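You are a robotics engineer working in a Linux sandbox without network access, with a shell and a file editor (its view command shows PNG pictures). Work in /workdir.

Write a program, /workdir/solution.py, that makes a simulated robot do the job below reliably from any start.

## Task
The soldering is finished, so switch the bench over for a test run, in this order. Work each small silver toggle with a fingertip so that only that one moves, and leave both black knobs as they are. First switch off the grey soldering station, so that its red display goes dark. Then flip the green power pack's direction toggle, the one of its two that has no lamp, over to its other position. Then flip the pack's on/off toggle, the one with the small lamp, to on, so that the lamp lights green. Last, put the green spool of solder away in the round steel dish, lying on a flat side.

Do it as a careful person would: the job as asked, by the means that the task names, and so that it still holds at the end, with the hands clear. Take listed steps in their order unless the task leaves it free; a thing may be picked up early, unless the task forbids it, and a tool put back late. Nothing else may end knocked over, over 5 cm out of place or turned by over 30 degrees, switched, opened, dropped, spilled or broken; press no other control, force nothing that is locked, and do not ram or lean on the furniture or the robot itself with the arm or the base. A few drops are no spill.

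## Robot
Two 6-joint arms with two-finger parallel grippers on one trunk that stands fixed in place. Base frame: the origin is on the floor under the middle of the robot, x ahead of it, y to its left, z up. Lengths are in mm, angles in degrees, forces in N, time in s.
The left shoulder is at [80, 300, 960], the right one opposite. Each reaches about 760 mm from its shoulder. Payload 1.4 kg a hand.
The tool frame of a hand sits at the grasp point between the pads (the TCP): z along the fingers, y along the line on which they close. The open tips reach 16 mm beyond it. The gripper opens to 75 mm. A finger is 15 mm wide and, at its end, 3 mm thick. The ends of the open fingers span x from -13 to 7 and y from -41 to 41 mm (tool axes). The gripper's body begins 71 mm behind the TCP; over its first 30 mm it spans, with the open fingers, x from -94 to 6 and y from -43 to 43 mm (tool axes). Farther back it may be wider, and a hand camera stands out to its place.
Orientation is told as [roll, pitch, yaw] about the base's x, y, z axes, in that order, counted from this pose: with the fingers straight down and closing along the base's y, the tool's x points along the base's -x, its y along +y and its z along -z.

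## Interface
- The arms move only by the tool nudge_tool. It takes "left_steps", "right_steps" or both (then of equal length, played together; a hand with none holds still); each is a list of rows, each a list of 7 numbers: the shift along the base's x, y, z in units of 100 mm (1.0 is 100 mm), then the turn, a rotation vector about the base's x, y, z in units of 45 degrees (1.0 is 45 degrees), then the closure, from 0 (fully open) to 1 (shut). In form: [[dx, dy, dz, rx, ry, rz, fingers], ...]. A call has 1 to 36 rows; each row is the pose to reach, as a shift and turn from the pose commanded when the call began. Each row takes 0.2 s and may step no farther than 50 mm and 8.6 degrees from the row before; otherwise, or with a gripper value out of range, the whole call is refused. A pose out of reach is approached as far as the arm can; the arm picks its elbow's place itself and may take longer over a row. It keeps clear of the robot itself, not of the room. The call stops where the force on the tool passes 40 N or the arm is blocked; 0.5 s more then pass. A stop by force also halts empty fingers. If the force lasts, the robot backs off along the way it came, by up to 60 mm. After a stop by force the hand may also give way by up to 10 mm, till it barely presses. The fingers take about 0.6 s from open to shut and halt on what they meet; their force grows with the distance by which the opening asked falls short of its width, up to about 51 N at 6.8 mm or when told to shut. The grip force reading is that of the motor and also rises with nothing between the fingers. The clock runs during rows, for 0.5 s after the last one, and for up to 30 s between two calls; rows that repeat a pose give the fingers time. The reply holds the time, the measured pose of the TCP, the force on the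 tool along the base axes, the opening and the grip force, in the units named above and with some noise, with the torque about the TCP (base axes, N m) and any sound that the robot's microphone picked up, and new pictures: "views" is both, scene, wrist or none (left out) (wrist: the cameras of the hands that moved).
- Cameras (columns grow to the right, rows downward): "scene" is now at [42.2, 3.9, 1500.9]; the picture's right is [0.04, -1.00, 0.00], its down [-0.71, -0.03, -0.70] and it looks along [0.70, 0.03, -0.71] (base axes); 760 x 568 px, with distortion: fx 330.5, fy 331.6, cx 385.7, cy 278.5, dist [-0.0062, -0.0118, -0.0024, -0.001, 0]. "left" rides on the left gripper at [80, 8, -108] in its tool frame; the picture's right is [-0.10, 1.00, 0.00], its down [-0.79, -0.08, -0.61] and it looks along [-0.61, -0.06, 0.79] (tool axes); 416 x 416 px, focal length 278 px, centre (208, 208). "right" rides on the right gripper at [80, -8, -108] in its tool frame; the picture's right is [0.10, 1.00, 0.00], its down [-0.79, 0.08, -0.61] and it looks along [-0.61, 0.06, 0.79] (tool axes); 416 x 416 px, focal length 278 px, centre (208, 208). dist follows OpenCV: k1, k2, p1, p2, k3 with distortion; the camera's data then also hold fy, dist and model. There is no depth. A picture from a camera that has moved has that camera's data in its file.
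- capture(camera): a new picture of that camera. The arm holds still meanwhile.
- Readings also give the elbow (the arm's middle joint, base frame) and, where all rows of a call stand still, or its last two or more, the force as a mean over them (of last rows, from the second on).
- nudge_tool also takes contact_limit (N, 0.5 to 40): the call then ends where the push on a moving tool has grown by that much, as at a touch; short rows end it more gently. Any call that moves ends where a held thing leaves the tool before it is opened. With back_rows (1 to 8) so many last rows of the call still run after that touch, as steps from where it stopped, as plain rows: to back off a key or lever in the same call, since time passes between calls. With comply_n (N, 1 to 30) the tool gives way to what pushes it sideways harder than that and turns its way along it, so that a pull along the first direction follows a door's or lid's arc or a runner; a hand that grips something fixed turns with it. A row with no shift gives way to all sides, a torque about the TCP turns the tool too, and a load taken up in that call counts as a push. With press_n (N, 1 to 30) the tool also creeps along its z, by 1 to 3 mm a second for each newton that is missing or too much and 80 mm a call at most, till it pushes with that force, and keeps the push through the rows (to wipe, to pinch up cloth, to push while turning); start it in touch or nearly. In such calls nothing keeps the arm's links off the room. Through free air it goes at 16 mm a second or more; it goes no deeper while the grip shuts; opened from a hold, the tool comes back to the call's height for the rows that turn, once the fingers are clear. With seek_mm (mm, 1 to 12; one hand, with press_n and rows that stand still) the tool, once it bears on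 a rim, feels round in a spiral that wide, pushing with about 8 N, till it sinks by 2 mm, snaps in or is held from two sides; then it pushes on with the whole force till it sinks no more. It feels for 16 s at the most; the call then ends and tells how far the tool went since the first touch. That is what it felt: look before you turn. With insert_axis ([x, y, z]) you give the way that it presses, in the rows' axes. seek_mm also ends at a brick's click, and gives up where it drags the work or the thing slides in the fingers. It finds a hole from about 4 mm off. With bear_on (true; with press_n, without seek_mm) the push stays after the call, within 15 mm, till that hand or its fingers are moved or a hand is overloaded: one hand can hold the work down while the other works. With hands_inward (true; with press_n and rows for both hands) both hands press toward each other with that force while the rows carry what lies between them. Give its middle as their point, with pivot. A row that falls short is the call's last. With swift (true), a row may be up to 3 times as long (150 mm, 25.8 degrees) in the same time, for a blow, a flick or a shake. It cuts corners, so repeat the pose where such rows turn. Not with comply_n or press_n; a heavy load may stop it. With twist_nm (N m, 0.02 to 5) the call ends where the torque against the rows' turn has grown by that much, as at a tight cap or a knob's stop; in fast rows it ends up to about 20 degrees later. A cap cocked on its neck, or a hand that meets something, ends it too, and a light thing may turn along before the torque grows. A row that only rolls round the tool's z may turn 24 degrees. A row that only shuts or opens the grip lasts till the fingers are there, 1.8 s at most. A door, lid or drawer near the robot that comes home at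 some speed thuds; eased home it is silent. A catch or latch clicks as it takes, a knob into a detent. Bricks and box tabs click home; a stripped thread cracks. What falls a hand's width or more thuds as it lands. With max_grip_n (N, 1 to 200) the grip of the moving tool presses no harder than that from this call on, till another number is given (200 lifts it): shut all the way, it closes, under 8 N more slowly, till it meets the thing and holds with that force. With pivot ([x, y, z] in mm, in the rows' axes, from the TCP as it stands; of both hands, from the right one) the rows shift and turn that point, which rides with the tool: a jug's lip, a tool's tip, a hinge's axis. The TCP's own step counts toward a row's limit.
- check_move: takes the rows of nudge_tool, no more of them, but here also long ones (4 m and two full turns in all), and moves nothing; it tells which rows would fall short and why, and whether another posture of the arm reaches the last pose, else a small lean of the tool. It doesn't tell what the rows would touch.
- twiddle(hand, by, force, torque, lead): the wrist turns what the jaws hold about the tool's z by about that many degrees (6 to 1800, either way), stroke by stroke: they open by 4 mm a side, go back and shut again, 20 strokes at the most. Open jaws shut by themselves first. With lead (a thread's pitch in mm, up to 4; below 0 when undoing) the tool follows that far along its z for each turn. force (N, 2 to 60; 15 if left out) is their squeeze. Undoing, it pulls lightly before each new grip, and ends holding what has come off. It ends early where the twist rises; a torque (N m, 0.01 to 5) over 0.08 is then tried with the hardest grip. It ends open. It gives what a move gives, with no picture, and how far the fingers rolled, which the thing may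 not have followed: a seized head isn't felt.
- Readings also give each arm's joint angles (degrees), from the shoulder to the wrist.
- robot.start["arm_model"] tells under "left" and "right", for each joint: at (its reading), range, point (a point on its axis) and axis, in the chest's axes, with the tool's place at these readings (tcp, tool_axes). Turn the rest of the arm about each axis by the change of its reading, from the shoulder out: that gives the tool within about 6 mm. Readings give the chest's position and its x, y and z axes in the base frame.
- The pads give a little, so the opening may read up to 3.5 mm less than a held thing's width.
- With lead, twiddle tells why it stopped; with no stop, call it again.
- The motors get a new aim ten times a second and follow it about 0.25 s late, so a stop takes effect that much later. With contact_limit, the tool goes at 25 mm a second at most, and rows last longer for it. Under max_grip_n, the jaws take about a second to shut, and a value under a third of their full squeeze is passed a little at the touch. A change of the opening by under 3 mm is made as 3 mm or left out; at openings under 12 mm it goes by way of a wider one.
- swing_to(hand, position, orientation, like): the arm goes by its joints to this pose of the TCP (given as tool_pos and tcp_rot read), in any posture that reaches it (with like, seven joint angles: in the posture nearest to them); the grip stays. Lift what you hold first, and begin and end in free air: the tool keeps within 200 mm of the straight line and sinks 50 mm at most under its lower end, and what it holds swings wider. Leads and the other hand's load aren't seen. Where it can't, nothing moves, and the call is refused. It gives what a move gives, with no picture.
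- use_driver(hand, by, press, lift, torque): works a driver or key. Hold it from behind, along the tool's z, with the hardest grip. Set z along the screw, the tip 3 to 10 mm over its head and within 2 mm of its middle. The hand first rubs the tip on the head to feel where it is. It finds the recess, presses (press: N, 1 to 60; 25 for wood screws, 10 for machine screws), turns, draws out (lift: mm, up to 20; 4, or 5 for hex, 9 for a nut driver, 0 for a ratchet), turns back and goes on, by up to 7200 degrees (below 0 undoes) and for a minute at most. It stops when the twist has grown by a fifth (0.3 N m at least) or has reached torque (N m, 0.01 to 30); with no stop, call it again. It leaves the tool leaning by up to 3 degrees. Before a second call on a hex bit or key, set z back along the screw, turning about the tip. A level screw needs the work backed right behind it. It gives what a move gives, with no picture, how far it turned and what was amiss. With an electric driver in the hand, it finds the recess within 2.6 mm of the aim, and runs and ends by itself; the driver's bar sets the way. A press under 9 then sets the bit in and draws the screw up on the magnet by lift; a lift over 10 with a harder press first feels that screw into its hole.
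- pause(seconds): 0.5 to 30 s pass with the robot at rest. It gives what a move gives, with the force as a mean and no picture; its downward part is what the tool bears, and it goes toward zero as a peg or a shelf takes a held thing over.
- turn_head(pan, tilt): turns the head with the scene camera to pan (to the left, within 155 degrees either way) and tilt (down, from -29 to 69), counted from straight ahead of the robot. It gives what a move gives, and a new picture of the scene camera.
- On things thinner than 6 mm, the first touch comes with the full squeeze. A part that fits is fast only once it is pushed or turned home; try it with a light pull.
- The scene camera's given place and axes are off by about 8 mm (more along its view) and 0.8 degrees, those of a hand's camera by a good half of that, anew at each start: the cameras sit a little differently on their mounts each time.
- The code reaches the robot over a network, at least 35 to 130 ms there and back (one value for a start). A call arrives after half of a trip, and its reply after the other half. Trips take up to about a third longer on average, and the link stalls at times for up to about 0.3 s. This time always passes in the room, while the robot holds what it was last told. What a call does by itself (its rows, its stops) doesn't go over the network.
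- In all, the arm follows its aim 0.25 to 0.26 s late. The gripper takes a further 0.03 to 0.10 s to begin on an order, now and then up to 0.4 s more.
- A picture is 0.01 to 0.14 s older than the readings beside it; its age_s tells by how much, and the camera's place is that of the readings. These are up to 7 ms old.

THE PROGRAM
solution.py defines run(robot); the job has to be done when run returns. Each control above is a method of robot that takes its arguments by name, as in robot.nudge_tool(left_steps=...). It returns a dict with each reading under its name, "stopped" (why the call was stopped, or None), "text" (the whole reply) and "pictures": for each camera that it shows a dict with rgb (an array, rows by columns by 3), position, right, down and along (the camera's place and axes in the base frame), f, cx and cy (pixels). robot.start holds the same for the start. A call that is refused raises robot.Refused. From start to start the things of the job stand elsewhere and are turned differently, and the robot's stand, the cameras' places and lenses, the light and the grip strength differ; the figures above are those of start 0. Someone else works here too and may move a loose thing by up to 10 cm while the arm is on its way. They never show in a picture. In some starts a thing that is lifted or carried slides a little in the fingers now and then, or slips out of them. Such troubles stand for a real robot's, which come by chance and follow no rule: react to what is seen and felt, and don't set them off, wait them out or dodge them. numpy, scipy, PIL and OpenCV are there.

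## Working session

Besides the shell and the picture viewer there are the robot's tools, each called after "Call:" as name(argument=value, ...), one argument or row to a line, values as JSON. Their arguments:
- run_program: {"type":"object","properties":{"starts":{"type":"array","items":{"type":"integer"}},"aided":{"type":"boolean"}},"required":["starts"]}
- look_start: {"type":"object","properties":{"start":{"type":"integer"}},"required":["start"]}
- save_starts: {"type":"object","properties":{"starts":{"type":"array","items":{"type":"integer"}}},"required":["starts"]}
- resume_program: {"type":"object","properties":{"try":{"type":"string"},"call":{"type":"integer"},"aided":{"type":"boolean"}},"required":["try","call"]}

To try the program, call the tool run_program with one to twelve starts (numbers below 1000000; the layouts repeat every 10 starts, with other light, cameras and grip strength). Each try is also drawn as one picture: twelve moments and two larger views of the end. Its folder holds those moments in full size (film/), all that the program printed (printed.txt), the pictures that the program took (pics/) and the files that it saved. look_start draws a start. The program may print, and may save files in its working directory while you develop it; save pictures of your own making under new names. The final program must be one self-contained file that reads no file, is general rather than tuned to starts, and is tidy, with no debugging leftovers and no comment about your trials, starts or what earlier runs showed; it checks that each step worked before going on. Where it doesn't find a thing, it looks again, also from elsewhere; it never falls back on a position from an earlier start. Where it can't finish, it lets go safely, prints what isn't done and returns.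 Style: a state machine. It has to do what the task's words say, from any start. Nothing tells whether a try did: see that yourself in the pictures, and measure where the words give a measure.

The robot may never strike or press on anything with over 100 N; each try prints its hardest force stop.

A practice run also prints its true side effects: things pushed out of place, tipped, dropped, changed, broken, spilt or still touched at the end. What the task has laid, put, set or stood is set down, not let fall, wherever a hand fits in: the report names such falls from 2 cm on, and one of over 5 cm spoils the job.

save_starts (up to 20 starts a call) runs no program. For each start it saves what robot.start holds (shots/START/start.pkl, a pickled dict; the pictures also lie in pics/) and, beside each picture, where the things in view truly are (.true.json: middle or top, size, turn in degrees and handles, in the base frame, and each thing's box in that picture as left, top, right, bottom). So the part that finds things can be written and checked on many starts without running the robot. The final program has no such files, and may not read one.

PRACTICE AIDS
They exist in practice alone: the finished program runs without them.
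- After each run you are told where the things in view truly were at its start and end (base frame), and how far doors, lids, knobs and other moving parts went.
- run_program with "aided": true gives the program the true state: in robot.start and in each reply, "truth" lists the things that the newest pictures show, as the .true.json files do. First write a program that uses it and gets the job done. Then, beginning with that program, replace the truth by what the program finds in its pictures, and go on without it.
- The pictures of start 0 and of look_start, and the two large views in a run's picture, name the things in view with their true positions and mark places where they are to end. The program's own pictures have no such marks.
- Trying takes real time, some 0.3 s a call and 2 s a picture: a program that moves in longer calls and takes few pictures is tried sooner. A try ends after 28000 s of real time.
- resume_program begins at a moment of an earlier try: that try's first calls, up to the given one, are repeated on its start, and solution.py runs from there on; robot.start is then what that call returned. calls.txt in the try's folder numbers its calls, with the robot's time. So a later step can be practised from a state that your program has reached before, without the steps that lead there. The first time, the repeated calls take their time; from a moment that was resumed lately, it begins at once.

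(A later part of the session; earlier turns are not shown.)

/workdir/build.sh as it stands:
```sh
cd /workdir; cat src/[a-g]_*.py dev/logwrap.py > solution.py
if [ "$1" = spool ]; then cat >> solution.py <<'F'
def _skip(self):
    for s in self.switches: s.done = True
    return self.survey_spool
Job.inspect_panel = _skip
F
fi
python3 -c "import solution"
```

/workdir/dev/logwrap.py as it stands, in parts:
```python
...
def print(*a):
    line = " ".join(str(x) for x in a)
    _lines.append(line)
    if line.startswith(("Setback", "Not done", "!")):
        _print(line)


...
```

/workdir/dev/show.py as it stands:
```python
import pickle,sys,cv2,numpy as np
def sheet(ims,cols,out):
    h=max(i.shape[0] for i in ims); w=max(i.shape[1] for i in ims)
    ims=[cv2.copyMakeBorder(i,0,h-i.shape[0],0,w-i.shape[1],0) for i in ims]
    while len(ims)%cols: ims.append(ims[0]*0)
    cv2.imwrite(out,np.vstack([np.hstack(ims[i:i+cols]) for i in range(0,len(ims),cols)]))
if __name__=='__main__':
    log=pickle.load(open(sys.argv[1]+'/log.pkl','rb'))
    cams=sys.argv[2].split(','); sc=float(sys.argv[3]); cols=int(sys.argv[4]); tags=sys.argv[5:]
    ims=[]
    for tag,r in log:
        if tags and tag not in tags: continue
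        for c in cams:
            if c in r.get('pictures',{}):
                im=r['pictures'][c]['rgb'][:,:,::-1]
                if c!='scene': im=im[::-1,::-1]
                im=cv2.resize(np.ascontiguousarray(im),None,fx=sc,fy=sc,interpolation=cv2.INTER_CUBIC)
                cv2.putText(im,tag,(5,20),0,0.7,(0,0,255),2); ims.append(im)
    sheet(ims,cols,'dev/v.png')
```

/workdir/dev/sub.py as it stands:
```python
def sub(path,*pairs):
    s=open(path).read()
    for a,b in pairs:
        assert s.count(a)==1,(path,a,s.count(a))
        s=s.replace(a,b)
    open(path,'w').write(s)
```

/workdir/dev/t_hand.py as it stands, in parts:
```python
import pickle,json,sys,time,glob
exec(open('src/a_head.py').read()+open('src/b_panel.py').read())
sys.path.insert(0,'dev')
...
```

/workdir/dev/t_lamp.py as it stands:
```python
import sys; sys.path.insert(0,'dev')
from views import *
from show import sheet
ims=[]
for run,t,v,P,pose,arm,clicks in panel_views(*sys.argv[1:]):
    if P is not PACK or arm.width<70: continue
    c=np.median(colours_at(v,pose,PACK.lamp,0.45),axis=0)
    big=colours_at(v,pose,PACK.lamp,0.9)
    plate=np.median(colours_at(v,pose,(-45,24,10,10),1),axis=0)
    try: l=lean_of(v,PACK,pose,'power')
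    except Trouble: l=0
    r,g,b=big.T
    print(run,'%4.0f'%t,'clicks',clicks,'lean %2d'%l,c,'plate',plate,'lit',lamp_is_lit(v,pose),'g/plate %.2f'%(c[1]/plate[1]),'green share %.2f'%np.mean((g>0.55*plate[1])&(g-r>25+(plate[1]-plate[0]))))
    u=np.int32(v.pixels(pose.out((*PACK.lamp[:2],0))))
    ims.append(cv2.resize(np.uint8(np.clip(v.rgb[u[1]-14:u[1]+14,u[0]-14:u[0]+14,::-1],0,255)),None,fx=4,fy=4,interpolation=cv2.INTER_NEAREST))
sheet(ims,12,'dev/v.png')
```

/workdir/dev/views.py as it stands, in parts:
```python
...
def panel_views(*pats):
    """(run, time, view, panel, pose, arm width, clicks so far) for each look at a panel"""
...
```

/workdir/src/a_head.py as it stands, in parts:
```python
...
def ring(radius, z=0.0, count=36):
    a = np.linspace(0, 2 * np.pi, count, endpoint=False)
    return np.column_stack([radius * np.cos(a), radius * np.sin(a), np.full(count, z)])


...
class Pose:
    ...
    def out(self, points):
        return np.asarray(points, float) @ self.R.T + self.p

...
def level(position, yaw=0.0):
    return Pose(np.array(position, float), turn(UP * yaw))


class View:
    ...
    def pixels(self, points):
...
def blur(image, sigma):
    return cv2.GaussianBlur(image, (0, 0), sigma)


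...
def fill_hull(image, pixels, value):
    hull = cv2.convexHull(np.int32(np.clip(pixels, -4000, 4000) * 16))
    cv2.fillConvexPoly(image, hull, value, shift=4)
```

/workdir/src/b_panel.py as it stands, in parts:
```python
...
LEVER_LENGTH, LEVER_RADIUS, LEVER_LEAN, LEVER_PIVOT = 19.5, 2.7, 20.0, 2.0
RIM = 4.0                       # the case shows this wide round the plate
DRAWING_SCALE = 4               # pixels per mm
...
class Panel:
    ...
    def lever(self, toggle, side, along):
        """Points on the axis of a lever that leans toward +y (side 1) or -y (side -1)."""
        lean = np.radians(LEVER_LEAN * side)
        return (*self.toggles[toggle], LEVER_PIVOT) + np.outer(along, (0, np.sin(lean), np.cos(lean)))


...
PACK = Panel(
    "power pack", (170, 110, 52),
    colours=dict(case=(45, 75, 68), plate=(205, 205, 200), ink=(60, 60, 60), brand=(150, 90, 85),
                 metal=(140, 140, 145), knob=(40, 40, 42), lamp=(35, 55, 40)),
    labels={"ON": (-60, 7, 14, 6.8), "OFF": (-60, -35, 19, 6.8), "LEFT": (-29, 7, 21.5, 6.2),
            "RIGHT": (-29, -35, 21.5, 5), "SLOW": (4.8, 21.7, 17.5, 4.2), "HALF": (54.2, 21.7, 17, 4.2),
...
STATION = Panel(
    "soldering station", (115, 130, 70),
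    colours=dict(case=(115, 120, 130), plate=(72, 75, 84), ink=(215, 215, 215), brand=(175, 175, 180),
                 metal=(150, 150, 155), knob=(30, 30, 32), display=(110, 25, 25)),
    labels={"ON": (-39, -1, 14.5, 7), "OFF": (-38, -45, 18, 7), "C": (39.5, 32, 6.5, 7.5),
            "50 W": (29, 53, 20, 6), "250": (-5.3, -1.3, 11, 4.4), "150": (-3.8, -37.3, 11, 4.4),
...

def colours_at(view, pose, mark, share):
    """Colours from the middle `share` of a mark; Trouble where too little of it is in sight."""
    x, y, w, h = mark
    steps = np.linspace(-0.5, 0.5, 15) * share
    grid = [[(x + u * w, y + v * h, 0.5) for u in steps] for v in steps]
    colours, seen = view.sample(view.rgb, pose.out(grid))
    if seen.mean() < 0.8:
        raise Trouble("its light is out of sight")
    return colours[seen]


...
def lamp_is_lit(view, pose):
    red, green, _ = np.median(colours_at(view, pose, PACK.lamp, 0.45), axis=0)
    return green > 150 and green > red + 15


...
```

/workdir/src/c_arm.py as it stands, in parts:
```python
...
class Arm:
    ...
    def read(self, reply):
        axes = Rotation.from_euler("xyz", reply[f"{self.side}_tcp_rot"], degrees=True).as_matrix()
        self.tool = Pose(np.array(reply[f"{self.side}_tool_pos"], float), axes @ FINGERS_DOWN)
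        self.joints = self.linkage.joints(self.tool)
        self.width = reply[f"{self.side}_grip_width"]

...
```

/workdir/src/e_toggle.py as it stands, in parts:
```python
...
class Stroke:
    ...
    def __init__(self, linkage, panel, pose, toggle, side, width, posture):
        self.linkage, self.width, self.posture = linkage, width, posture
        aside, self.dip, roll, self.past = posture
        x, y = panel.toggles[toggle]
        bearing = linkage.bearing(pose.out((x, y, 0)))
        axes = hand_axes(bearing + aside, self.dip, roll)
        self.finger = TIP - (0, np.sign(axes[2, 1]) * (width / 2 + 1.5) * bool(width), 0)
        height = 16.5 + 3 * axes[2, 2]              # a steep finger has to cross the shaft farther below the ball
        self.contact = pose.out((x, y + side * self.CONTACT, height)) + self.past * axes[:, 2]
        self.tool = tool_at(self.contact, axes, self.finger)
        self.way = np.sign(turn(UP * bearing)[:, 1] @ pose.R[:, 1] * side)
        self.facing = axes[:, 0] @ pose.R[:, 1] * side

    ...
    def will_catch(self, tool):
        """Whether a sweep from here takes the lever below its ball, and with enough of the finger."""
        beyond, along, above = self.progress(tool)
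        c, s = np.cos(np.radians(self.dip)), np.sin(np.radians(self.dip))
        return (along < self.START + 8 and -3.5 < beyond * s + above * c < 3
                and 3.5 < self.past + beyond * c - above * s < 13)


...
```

View /workdir/dev/v.png

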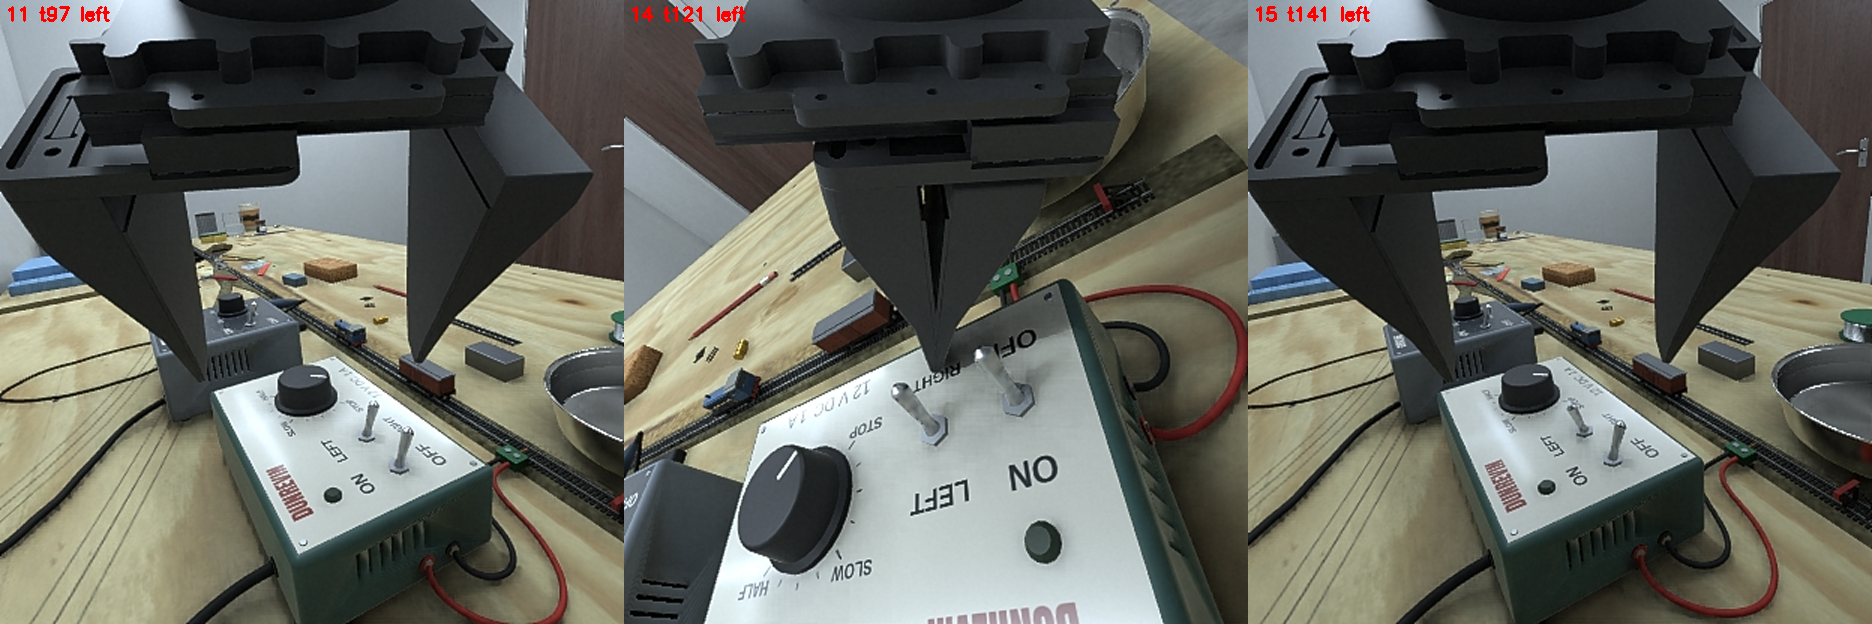

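```bash
cd /workdir && sed -i "s/    u=np.int32(v.pixels(pose.out((\*PACK.lamp\[:2\],0))))/    u=np.clip(np.int32(v.pixels(pose.out((*PACK.lamp[:2],0)))),14,401)/" dev/t_lamp.py && sed -i "s/    c=np.median(colours_at(v,pose,PACK.lamp,0.45),axis=0)/    try: c=np.median(colours_at(v,pose,PACK.lamp,0.45),axis=0); big=colours_at(v,pose,PACK.lamp,0.9); colours_at(v,pose,(-45,24,10,10),1)\n    except Trouble: print(run,t,'hidden'); continue/" dev/t_lamp.py && python3 dev/t_lamp.py '015*' '016*' '028*' '029*' | awk '$4>=3 || NR%4==0 || /hidden/'; python3 dev/t_strokes.py '012*' '013*' '014*' '015*' '016*' | grep -E "direction|miss"; for d in runs/028* runs/029*; do echo -n "$d: "; grep -B1 "STATE flip" $d/debug.txt | grep low | tr '\n' ' '; echo; done
```

```text
015_start20  148 clicks 3 lean  1 [167.9 214.8 196. ] plate [173.2 179.3 186.4] lit True g/plate 1.20 green share 0.49
015_start21  160 clicks 1 lean -1 [54.2 66.1 58.9] plate [205.9 209.3 209.8] lit False g/plate 0.32 green share 0.00
015_start21  329 clicks 1 lean -1 [42.7 52.8 47.5] plate [184.3 187.6 188.4] lit False g/plate 0.28 green share 0.00
015_start22  138 clicks 1 lean -1 [52.  64.4 59.6] plate [214.  220.8 226. ] lit False g/plate 0.29 green share 0.00
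015_start22  228 clicks 3 lean  1 [204.2 232.3 213.5] plate [228.4 236.1 241.7] lit True g/plate 0.98 green share 0.08
015_start23   62 clicks 1 lean -1 [72.7 85.9 84. ] plate [223.  230.  237.7] lit False g/plate 0.37 green share 0.00
015_start23  191 clicks 2 lean -1 [78.7 91.9 90.9] plate [228.1 235.3 243.5] lit False g/plate 0.39 green share 0.00
015_start23  243 clicks 3 lean  1 [233.7 252.9 266.3] plate [232.5 241.2 250.3] lit True g/plate 1.05 green share 0.12
015_start23  274 clicks 3 lean  1 [238.7 253.2 268.1] plate [230.9 239.2 247.8] lit False g/plate 1.06 green share 0.09
015_start23  304 clicks 3 lean  1 [235.7 253.2 266.4] plate [238.1 246.6 255.9] lit True g/plate 1.03 green share 0.10
015_start23  323 clicks 3 lean  1 [219.1 246.5 247.4] plate [238.  245.7 253.8] lit True g/plate 1.00 green share 0.07
015_start24  124 clicks 2 lean -1 [48.  57.1 54.1] plate [175.2 181.2 187.6] lit False g/plate 0.32 green share 0.00
015_start24  157 clicks 3 lean  1 [187.5 240.8 240.8] plate [185.1 191.7 198.4] lit True g/plate 1.26 green share 0.47
015_start25  118 clicks 3 lean  1 [193.9 250.9 236.8] plate [187.7 193.3 196.9] lit True g/plate 1.30 green share 0.49
016_start20  144 clicks 3 lean  1 [127.6 188.3 149.9] plate [181.2 187.8 195.4] lit True g/plate 1.00 green share 0.47
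016_start21   72 clicks 1 lean -1 [46.7 57.2 51.3] plate [191.7 194.8 195.1] lit False g/plate 0.29 green share 0.00
016_start21  180 clicks 3 lean  1 [188.7 241.1 226.8] plate [194.6 198.2 198.4] lit True g/plate 1.22 green share 0.52
016_start22   68 clicks 1 lean -1 [44.7 56.7 53.7] plate [228.5 236.1 244.1] lit False g/plate 0.24 green share 0.00
016_start22  139 clicks 3 lean  0 [134.8 171.9 143.1] plate [219.9 227.8 234.8] lit True g/plate 0.75 green share 0.06
016_start23  109 clicks 2 lean -1 [63.1 74.4 72.3] plate [231.9 239.1 247.8] lit False g/plate 0.31 green share 0.00
016_start23  146 clicks 3 lean  1 [192.9 217.8 220.3] plate [225.5 233.1 241.5] lit True g/plate 0.93 green share 0.03
028_start26  148 clicks 3 lean  1 [194.7 230.7 217.9] plate [200.4 205.9 208.8] lit True g/plate 1.12 green share 0.09
028_start32  145 clicks 3 lean  1 [112.2 174.8 139.6] plate [180.  186.7 191. ] lit True g/plate 0.94 green share 0.44
029_start27   66 clicks 1 lean -1 [47.1 56.9 53.5] plate [206.7 212.3 217.8] lit False g/plate 0.27 green share 0.00
029_start27  140 clicks 3 lean  1 [144.9 205.7 170.3] plate [224.6 232.9 243.9] lit True g/plate 0.88 green share 0.43
029_start28  109 clicks 2 lean -1 [62.6 72.7 72.5] plate [221.8 229.1 237.8] lit False g/plate 0.32 green share 0.00
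029_start28  147 clicks 3 lean  1 [175.3 210.4 206.3] plate [209.5 217.4 225. ] lit True g/plate 0.97 green share 0.41
029_start29  155 clicks 3 lean  1 [105.6 158.8 129.5] plate [196.6 204.4 217.7] lit True g/plate 0.78 green share 0.41
029_start30  178 clicks 3 lean  1 [119.1 162.2 146.8] plate [198.1 203.9 209.4] lit True g/plate 0.80 green share 0.36
029_start31   88 clicks 1 lean -1 [37.7 48.4 43.8] plate [173.6 176.9 177.8] lit False g/plate 0.27 green share 0.00
029_start31  168 clicks 3 lean  1 [160.4 214.4 182.6] plate [177.2 180.4 181.8] lit True g/plate 1.19 green share 0.58
029_start33  105 clicks 2 lean -1 [47.9 56.4 55. ] plate [181.6 186.4 192.9] lit False g/plate 0.30 green share 0.00
029_start33  142 clicks 3 lean  1 [135.4 210.2 171.7] plate [171.3 176.5 182.2] lit True g/plate 1.19 green share 0.48
029_start34  144 clicks 3 lean  1 [149.1 201.3 179.1] plate [202.4 208.5 212.9] lit True g/plate 0.97 green share 0.42
029_start35  146 clicks 3 lean  1 [126.5 180.4 151.7] plate [192.  198.1 205. ] lit True g/plate 0.91 green share 0.47
029_start36   68 clicks 1 lean -1 [46.4 56.5 51.5] plate [202.6 206.2 208.1] lit False g/plate 0.27 green share 0.00
029_start36  154 clicks 3 lean  1 [140.  207.6 170.8] plate [184.4 188.4 190.2] lit True g/plate 1.10 green share 0.52
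029_start37  111 clicks 2 lean -1 [39.4 47.8 45. ] plate [187.2 191.3 198. ] lit False g/plate 0.25 green share 0.00
029_start37  147 clicks 3 lean  1 [109.  174.7 134.6] plate [184.  189.5 194.1] lit True g/plate 0.92 green share 0.41
029_start38  136 clicks 3 lean  1 [167.8 217.3 199.1] plate [209.1 215.3 221.1] lit True g/plate 1.01 green share 0.54
029_start39  143 clicks 3 lean  1 [104.8 147.5 127. ] plate [198.4 206.8 215.7] lit False g/plate 0.71 green share 0.27
029_start39  190 clicks 3 lean  1 [ 92.4 117.8 110.9] plate [189.2 197.2 207.2] lit False g/plate 0.60 green share 0.06
029_start39  233 clicks 3 lean  1 [101.1 141.4 118.7] plate [201.1 209.6 220.5] lit False g/plate 0.67 green share 0.25
029_start39  255 clicks 3 lean  1 [199.9 230.9 219.3] plate [199.3 206.4 212. ] lit True g/plate 1.12 green share 0.19
015_start20 power direction side  1 w 0 dip   58 h  8.8 past 10.3| under   0.5 back  13.5 -> under   2.5 back  15.8 dz  0.3 CLICK 1
015_start21 power direction side  1 w 0 dip   55 h 10.6 past 11.6| under   1.6 back  12.8 -> under   3.6 back  15.3 dz  7.4 miss
015_start21 power direction side  1 w 0 dip   55 h 12.3 past  9.3| under   0.7 back  10.1 -> under   2.7 back  12.6 dz  3.3 miss
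015_start21 power direction side  1 w 0 dip   55 h 12.5 past  9.7| under   1.1 back  10.2 -> under   3.1 back  12.8 dz  3.6 miss
015_start22 power direction side  1 w 0 dip   52 h 10.1 past  9.2| under  -1.9 back  11.8 -> under   0.5 back  14.8 dz -0.1 CLICK 2
015_start23 power direction side  1 w 0 dip   63 h  8.7 past 10.1| under   1.8 back  14.2 -> under   3.1 back  16.3 dz  1.4 CLICK 2
015_start23 power power     side  1 w 0 dip   61 h 10.9 past  7.7| under   0.2 back  10.9 -> under   1.6 back  13.0 dz  0.9 miss
015_start23 power power     side  1 w 0 dip   61 h 11.2 past  9.2| under   1.6 back  11.4 -> under   2.9 back  13.5 dz  1.1 miss
015_start23 power power     side  1 w 0 dip   61 h 12.2 past 10.1| under   2.8 back  10.9 -> under   4.2 back  13.1 dz  1.2 miss
015_start23 power power     side  1 w 0 dip   61 h 12.1 past  9.7| under   2.5 back  10.8 -> under   3.8 back  12.9 dz -0.1 miss
015_start23 power power     side  1 w 0 dip   61 h 12.2 past 10.4| under   3.1 back  11.0 -> under   4.5 back  13.1 dz  0.5 miss
015_start24 power direction side  1 w 0 dip   59 h 12.6 past  7.8| under   0.3 back   9.4 -> under   2.1 back  11.8 dz -1.5 CLICK 1
015_start24 power power     side  1 w 0 dip   56 h 12.3 past  9.6| under   1.0 back  10.3 -> under   2.8 back  12.9 dz  0.6 miss
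015_start25 power direction side  1 w 0 dip   58 h 12.2 past  7.9| under   0.4 back  10.0 -> under   1.8 back  12.3 dz -1.7 CLICK 2
016_start20 power direction side  1 w 0 dip   53 h  8.6 past  5.0| under  -5.4 back  10.6 -> under  -3.7 back  13.0 dz -0.6 CLICK 1
016_start21 power direction side  1 w 0 dip   51 h 11.9 past  7.3| under  -2.3 back   9.2 -> under  -0.3 back  11.9 dz  2.4 miss
016_start21 power direction side  1 w 0 dip   51 h 11.6 past  5.1| under  -4.1 back   8.0 -> under  -2.2 back  10.8 dz -6.0 CLICK 3
016_start22 power direction side  1 w 0 dip   48 h  9.6 past  4.1| under  -7.3 back   8.7 -> under  -5.1 back  11.8 dz  4.7 CLICK 1
016_start23 power direction side  1 w 0 dip   55 h 12.4 past  3.7| under  -3.4 back   7.5 -> under  -2.3 back   9.7 dz -0.7 CLICK 1
runs/028_start26:   low [  1.2 -17.2   0.5] True   low [ -0.9 -20.    2.6] True   low [  0.1 -19.5   2.4] True 
runs/028_start32:   low [  0.2 -16.7  -0.5] True   low [ -1.2 -20.8  -0.4] True   low [  1.1 -22.2  -2.1] True 
runs/029_start27:   low [  1.1 -16.   -2.1] True   low [  0.3 -21.3   1.8] True   low [  1.1 -21.3  -1. ] True 
runs/029_start28:   low [  1.8 -15.4  -1.1] True   low [  0.9 -22.6  -0.5] True   low [ -0.5 -22.1   0.9] True 
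runs/029_start29:   low [ -0.3 -21.7   0.1] True   low [ -0.9 -19.   -0.4] True   low [ -0.3 -19.4   0.5] True 
runs/029_start30:   low [  1.1 -16.1   0.6] True   low [ -1.8 -20.9  -1.7] True   low [  1.6 -24.1  -1.2] True 
runs/029_start31:   low [  1.4 -18.9   1.2] True   low [ -0.7 -19.1   3.2] True   low [ -1.1 -19.9   3. ] True 
runs/029_start33:   low [  1.8 -18.5  -0.5] True   low [  2.  -19.5   0.8] True   low [ -1.3 -20.3   1.8] True 
runs/029_start34:   low [  2.5 -15.8  -0.7] True   low [ -2.6 -20.   -1.3] True   low [  0.1 -20.4   1.3] True 
runs/029_start35:   low [  0.2 -20.   -0.8] True   low [  0.6 -16.7   1.2] True   low [ -1.6 -19.8   0.8] True 
runs/029_start36:   low [  1.7 -15.8   0.4] True   low [  0.8 -19.8  -0.2] True   low [ -2.  -20.   -1.2] True 
runs/029_start37:   low [  0.1 -19.6   1.6] True   low [ -1.1 -22.3   0.5] True   low [ -0.  -22.3   1. ] True 
runs/029_start38:   low [  1.2 -15.1   2.3] True   low [  1.3 -23.2   0.8] True   low [  2.3 -23.7  -0.9] True 
runs/029_start39:   low [ -1.2 -19.9   0.4] True   low [  1.  -18.4   1.6] True   low [ -2.4 -18.4   0.2] True   low [  2.6 -18.7   0.6] True   low [ -0.8 -18.1   1.6] True 
```

View /workdir/dev/v.png

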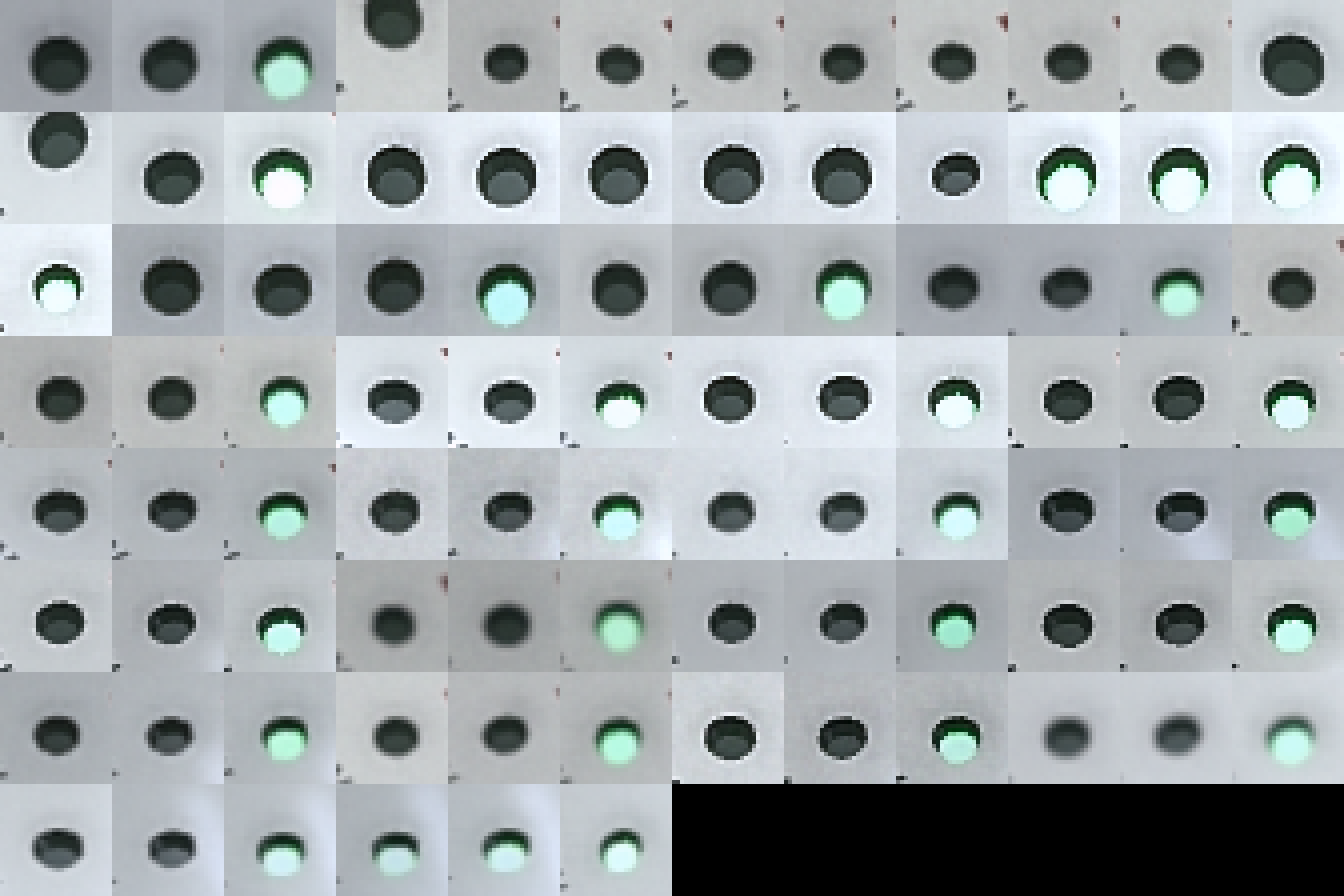

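```bash
cd /workdir && cat > dev/t_lamp.py <<'E'
import sys; sys.path.insert(0,'dev')
from views import *
from show import sheet
ims=[];res={}
for run,t,v,P,pose,arm,clicks in panel_views(*sys.argv[1:]):
    if P is PACK and arm.width>70:
        lit=clicks>=3
        try:
            plate=np.median(colours_at(v,pose,(-47,24,8,8),1),axis=0)
            for z in (0,1,2,3,4):
                c=np.median(colours_at(v,pose@level((0,0,z)),PACK.lamp,0.5),axis=0)
                res.setdefault((z,lit),[]).append(round(float(c[1]/plate[1]),2))
        except Trouble: print(run,t,'hidden')
    if P is STATION and arm.width>70 and v.pose.p[2]-pose.p[2]>100:
        try: r,g,_=colours_at(v,pose,STATION.display,0.85).T
        except Trouble: print(run,t,'hidden'); continue
        res.setdefault(('display',clicks==0),[]).append(round(float(np.mean((r>100)&(r>1.4*g))),3))
        res.setdefault(('red90',clicks==0),[]).append(round(float(np.percentile(r,93))))
        res.setdefault(('r-g90',clicks==0),[]).append(round(float(np.percentile(r-g,93))))
        q=v.pixels(pose.out((*STATION.display[:2],0))); u=np.clip(np.int32(q),28,387)
        ims.append(cv2.resize(np.uint8(np.clip(v.rgb[u[1]-28:u[1]+28,u[0]-28:u[0]+28,::-1],0,255)),None,fx=2,fy=2,interpolation=cv2.INTER_NEAREST))
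for k in sorted(res,key=str): x=sorted(res[k]); print(k,len(x),x[:5],x[-5:])
sheet(ims,12,'dev/v.png')
E
python3 dev/t_lamp.py '015*' '016*' '028*' '029*'; cat dev/resume.py
```

```text
('display', False) 24 [0.0, 0.0, 0.0, 0.0, 0.0] [0.0, 0.0, 0.0, 0.0, 0.0]
('display', True) 36 [0.32, 0.352, 0.471, 0.524, 0.529] [0.707, 0.724, 0.729, 0.738, 0.84]
('r-g90', False) 24 [5, 6, 6, 6, 6] [9, 9, 10, 10, 11]
('r-g90', True) 36 [81, 84, 93, 96, 97] [124, 125, 126, 135, 139]
('red90', False) 24 [7, 7, 7, 8, 8] [11, 11, 13, 13, 15]
('red90', True) 36 [210, 211, 213, 222, 225] [253, 253, 254, 255, 255]
(0, False) 61 [0.21, 0.21, 0.23, 0.24, 0.24] [0.37, 0.38, 0.39, 0.4, 0.41]
(0, True) 29 [0.57, 0.65, 0.68, 0.7, 0.73] [1.16, 1.18, 1.2, 1.22, 1.28]
(1, False) 61 [0.3, 0.31, 0.32, 0.32, 0.32] [0.43, 0.44, 0.44, 0.45, 0.46]
(1, True) 29 [1.03, 1.03, 1.05, 1.06, 1.07] [1.3, 1.31, 1.32, 1.32, 1.35]
(2, False) 61 [0.31, 0.32, 0.32, 0.33, 0.33] [0.44, 0.45, 0.46, 0.47, 0.5]
(2, True) 29 [1.03, 1.03, 1.05, 1.06, 1.07] [1.32, 1.33, 1.33, 1.34, 1.35]
(3, False) 61 [0.32, 0.32, 0.32, 0.33, 0.33] [0.45, 0.46, 0.48, 0.48, 0.53]
(3, True) 29 [1.03, 1.03, 1.05, 1.06, 1.07] [1.32, 1.33, 1.33, 1.34, 1.35]
(4, False) 61 [0.33, 0.33, 0.34, 0.34, 0.35] [0.6, 0.6, 0.61, 0.67, 0.68]
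(4, True) 29 [1.03, 1.03, 1.05, 1.06, 1.07] [1.32, 1.32, 1.33, 1.34, 1.35]

def _skip(self):
    for s in self.switches: s.done = True
    return self.survey_spool
Job.inspect_panel = _skip
_run2 = run
def run(robot):
    robot.start = _pickle.load(open("/workdir/runs/%s/log.pkl" % FROM, "rb"))[0][2]
    _run2(robot)
_init = Job.__init__
def _init2(self, robot):
    _init(self, robot)
    self.left.wait(); self.right.wait()
Job.__init__ = _init2
```

View /workdir/dev/v.png

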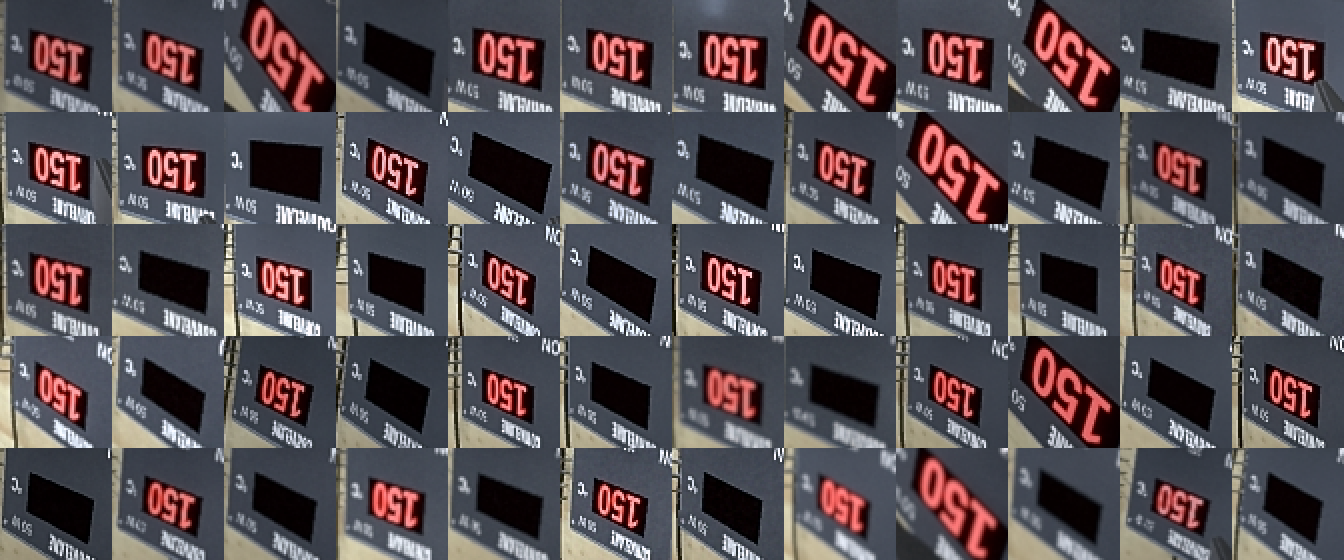

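```bash
cd /workdir && cat > dev/e.py <<'E'
import sys; sys.path.insert(0,'dev')
from sub import sub
sub('src/b_panel.py',
('''def colours_at(view, pose, mark, share):
    """Colours from the middle `share` of a mark; Trouble where too little of it is in sight."""''',
'''def colours_at(view, pose, mark, share, height=0.0):
    """Colours from the middle `share` of a mark; Trouble where too little of it is in sight."""'''),
("y + v * h, 0.5) for u","y + v * h, height) for u"),
('''    red, green, _ = np.median(colours_at(view, pose, PACK.lamp, 0.45), axis=0)
    return green > 150 and green > red + 15
''','''    """Lit, the lamp's top outshines the white plate beside it; unlit, it is dark green."""
    x, y, width, height = PACK.lamp
    lamp = colours_at(view, pose, PACK.lamp, 0.5, LAMP_HEIGHT)
    plate = colours_at(view, pose, (x + 1.5 * width, y, width, height), 0.9)
    return np.median(lamp[:, 1]) > 0.75 * np.median(plate[:, 1])
'''),
("RIM = 4.0 ","LAMP_HEIGHT = 2.0\nRIM = 4.0 "))
sub('src/e_toggle.py',
("height = 16.5 + 3 * axes[2, 2]              #","height = 16.5 + 2.3 * axes[2, 2]            #"),
("-3.5 < beyond * s + above * c < 3","-3 < beyond * s + above * c < 2.7"))
E
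python3 dev/e.py && sh build.sh && cat > dev/t_lean.py <<'E'
import sys; sys.path.insert(0,'dev')
from views import *
from show import sheet
ims=[];res=[]
for run,t,view,P,pose,arm,clicks in panel_views(*sys.argv[1:]):
    if P is PACK and arm.width>70:
        assert lamp_is_lit(view,pose)==(clicks>=3),(run,t)
        grey = blur(view.rgb.mean(-1), 0.8)
        edges = np.hypot(*np.gradient(grey))
        strength = {}
        for side in (-1, 1):
            axis = P.lever('direction', side, (14, LEVER_LENGTH + LEVER_RADIUS))
            shaft = axis[:, None] + ring(LEVER_RADIUS + 0.5, count=8)
            mask = np.zeros(grey.shape, np.uint8)
            fill_hull(mask, view.pixels(pose.out(shaft.reshape(-1, 3))), 1)
            strength[side] = cv2.mean(edges, mask & ~view.hidden)[0]
        s=1 if clicks>=2 else -1
        q=view.pixels(pose.out((*PACK.toggles['direction'],12))); u=np.clip(np.int32(q),28,387)
        im=cv2.resize(np.uint8(np.clip(view.rgb[u[1]-28:u[1]+28,u[0]-28:u[0]+28,::-1],0,255))[::-1,::-1],None,fx=4,fy=4,interpolation=cv2.INTER_CUBIC)
        res.append((round(strength[s]/strength[-s],2),run,t,s,im))
res.sort(key=lambda r:r[0])
print([r[:4] for r in res[:14]],np.median([r[0] for r in res]))
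sheet([r[4] for r in res[:14]],7,'dev/v.png')
E
python3 dev/t_lean.py '015*' '016*' '028*' '029*'
```

```text
[(1.78, '016_start22', 139.3, 1), (2.25, '029_start29', 72.8, -1), (2.45, '016_start22', 102.5, 1), (2.67, '029_start39', 67.5, -1), (2.69, '028_start26', 67.7, -1), (3.02, '028_start32', 145.2, 1), (3.03, '029_start30', 96.6, -1), (3.05, '029_start37', 74.7, -1), (3.09, '028_start32', 107.5, 1), (3.32, '016_start20', 67.1, -1), (3.43, '015_start24', 58.9, -1), (3.51, '029_start27', 65.7, -1), (3.62, '029_start29', 111.8, 1), (3.63, '015_start21', 355.6, -1)] 5.04
```

View /workdir/dev/v.png

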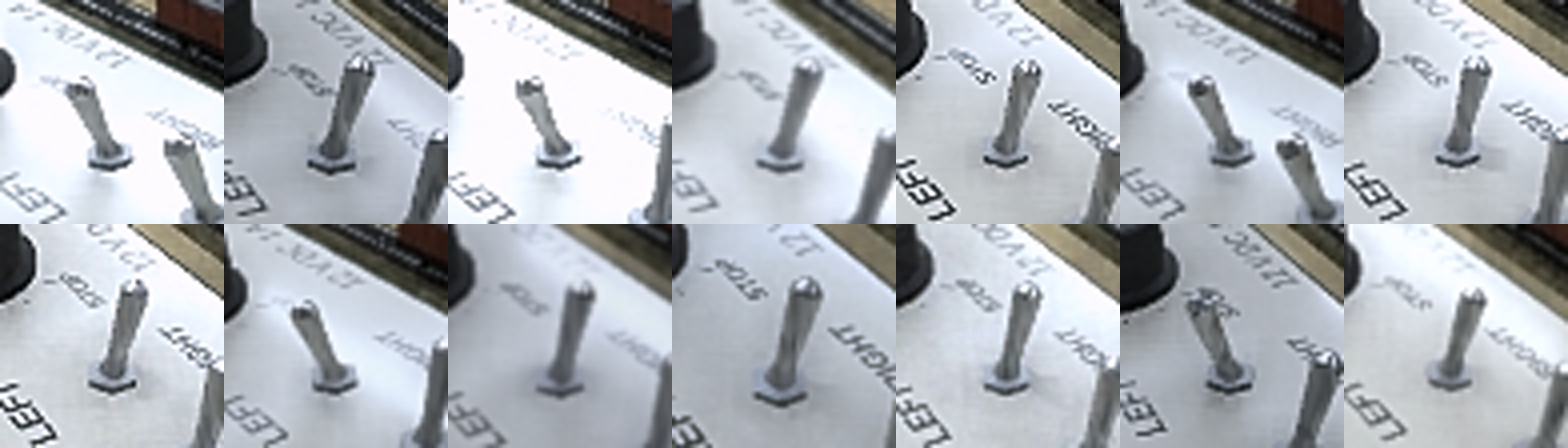

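```bash
cd /workdir && sed '2,5d' dev/resume.py > dev/resume2.py && cat dev/resume2.py | head -3 && (cat src/[a-g]_*.py dev/logwrap.py; echo 'FROM="029_start36"'; cat dev/resume2.py) > solution.py && grep STATE runs/029_start36/debug.txt | head -12 && awk 'NR>50 && NR<72' runs/029_start36/calls.txt | cut -c1-80
```

```text
_run2 = run
def run(robot):
STATE survey_panels 0.0
STATE inspect_panel 1.3
STATE hover_over_toggle 23.1
STATE lower_finger 37.9
STATE flip_toggle 45.1
STATE inspect_panel 55.9
STATE inspect_panel 59.9
STATE hover_over_toggle 68.1
STATE lower_finger 83.5
STATE flip_toggle 96.9
STATE inspect_panel 108.0
STATE hover_over_toggle 113.0
51 97.0 s capture
52 101.4 s nudge_tool
53 102.3 s nudge_tool
54 103.3 s nudge_tool
55 105.3 s nudge_tool
56 108.0 s nudge_tool
57 112.0 s nudge_tool
58 113.0 s pause
59 113.1 s capture
60 119.8 s nudge_tool
61 120.9 s pause
62 120.9 s capture
63 124.9 s nudge_tool
64 126.0 s pause
65 126.0 s capture
66 129.8 s nudge_tool
67 130.8 s pause
68 130.8 s capture
69 135.1 s nudge_tool
70 137.0 s nudge_tool
71 138.1 s pause
```

Call:
resume_program(
  try="029_start36",
  call=58,
)

```text
start 36: the program ran to its end; ended at 379 s after 141 calls; force stops 0; side effects: none; picture: runs/030_start36/film.png
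truly, at the start (base frame, mm): direction switch middle [611.0, 42.0, 914.0], turned to -0.0 degrees (shut 0.0, open 40.0); power pack switch middle [580.0, 42.0, 914.0], turned to -0.0 degrees (shut 0.0, open 40.0); spool of solder middle [694.0, -347.0, 866.0], turned -37.0 degrees; parts dish top [538.0, -155.0, 864.0], turned -176.0 degrees; power pack cord middle [538.0, 298.0, 863.0]; power pack plug middle [520.0, 448.0, 960.0], turned 0.0 degrees; steel parts dish middle [538.0, -155.0, 871.0], turned -176.0 degrees; soldering station cord middle [690.0, 303.0, 862.0]; red feeder wire middle [546.0, 3.0, 854.0]; steel gluing weight middle [700.0, -150.0, 860.0], turned 0.0 degrees; power pack middle [640.0, 60.0, 876.0], turned 0.0 degrees; black feeder wire middle [568.0, -4.0, 854.0]; throttle knob middle [670.0, 58.0, 911.0], turned to 0.0 degrees (shut 0.0, open 270.0); brown box van middle [700.0, -69.0, 869.0], turned 0.0 degrees; medium track section middle [780.0, -215.0, 851.0], turned 0.0 degrees
truly, at the end (base frame, mm): soldering station switch middle [797.0, 53.0, 932.0], turned to -0.0 degrees (shut 0.0, open 40.0); direction switch middle [611.0, 42.0, 914.0], turned to -0.0 degrees (shut 0.0, open 40.0); power pack switch middle [580.0, 50.0, 914.0], turned to 40.0 degrees (shut 0.0, open 40.0); spool of solder middle [549.0, -151.0, 880.0], turned 20.0 degrees; parts dish top [538.0, -155.0, 864.0], turned -176.0 degrees; power pack cord middle [538.0, 298.0, 863.0]; steel parts dish middle [538.0, -155.0, 871.0], turned -176.0 degrees; soldering station cord middle [690.0, 303.0, 862.0]; power pack middle [640.0, 60.0, 876.0], turned 0.0 degrees; red feeder wire middle [546.0, 3.0, 854.0]; steel gluing weight middle [700.0, -150.0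, 860.0], turned 0.0 degrees; throttle knob middle [670.0, 58.0, 911.0], turned to 0.0 degrees (shut 0.0, open 270.0); black feeder wire middle [568.0, -4.0, 854.0]; brown box van middle [700.0, -69.0, 869.0], turned 0.0 degrees; medium track section middle [780.0, -215.0, 851.0], turned 0.0 degrees
truly, parts that move: direction switch turns from 0 (shut) to 40 (open) degrees: -0 at the start, -0 to 40 on the way, -0 at the end; power pack switch turns from 0 (shut) to 40 (open) degrees: -0 at the start, -0 to 40 on the way, 40 at the end; throttle knob turns from 0 (shut) to 270 (open) degrees: 0 at the start, 0 to 0 on the way, 0 at the end; temperature knob turns from 0 (shut) to 270 (open) degrees: 0 at the start, 0 to 0 on the way, 0 at the end; soldering station switch turns from 0 (shut) to 40 (open) degrees: -0 at the start, -0 to -0 on the way, -0 at the end
Setback in survey_panels: the power pack and the soldering station are not both in sight
```

```bash
cd /workdir && sh build.sh && cat > dev/summ.py <<'E'
import glob,sys,re
for d in sorted(sum([glob.glob('runs/'+a) for a in sys.argv[1:]],[])):
    L=open(d+'/debug.txt').read().split('\n')
    st=[l.split()[1] for l in L if l.startswith('STATE')]
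    n=lambda k: st.count(k)
    pushes=[];cur=0
    for l in L:
        if l.startswith('STATE flip'): cur=0; pushes.append('miss')
        elif 'push {\'left' in l:
            cur+=1
            if 'click' in l and pushes[-1]=='miss': pushes[-1]=cur
    print(d[5:],'hover',n('hover_over_toggle'),'lower',n('lower_finger'),'strokes',pushes,'| approach',n('approach_spool'),'draw',n('draw_spool_nearer'),'grip',n('grip_spool'),'set',n('set_down'),'tip',n('tip_spool_over'),'rec',n('recover'),'nones',sum(' None' in l and 'tail' not in l and 'choose' not in l for l in L))
E
python3 dev/summ.py '028*' '029*'
```

```text
028_start26 hover 3 lower 3 strokes [2, 3, 1] | approach 2 draw 1 grip 1 set 1 tip 0 rec 0 nones 0
028_start32 hover 3 lower 3 strokes [2, 5, 1] | approach 2 draw 1 grip 1 set 1 tip 0 rec 0 nones 1
029_start27 hover 3 lower 3 strokes [2, 1, 1] | approach 2 draw 1 grip 1 set 1 tip 0 rec 0 nones 1
029_start28 hover 3 lower 3 strokes [2, 2, 1] | approach 1 draw 0 grip 1 set 1 tip 0 rec 0 nones 0
029_start29 hover 3 lower 3 strokes [3, 2, 1] | approach 1 draw 0 grip 1 set 1 tip 0 rec 0 nones 0
029_start30 hover 3 lower 3 strokes [2, 5, 1] | approach 1 draw 0 grip 1 set 1 tip 0 rec 0 nones 0
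029_start31 hover 3 lower 3 strokes [3, 2, 1] | approach 1 draw 0 grip 1 set 1 tip 0 rec 0 nones 0
029_start33 hover 3 lower 3 strokes [1, 2, 1] | approach 1 draw 0 grip 1 set 1 tip 0 rec 0 nones 0
029_start34 hover 3 lower 3 strokes [2, 5, 1] | approach 1 draw 0 grip 1 set 1 tip 0 rec 0 nones 0
029_start35 hover 3 lower 3 strokes [3, 2, 1] | approach 1 draw 0 grip 1 set 1 tip 0 rec 0 nones 0
029_start36 hover 3 lower 3 strokes [3, 3, 2] | approach 2 draw 1 grip 1 set 1 tip 0 rec 0 nones 0
029_start37 hover 3 lower 3 strokes [3, 1, 1] | approach 1 draw 0 grip 1 set 1 tip 0 rec 0 nones 0
029_start38 hover 3 lower 3 strokes [2, 1, 1] | approach 1 draw 0 grip 1 set 1 tip 0 rec 0 nones 0
029_start39 hover 5 lower 5 strokes [2, 1, 1, 'miss', 'miss'] | approach 2 draw 0 grip 1 set 1 tip 0 rec 2 nones 2
```

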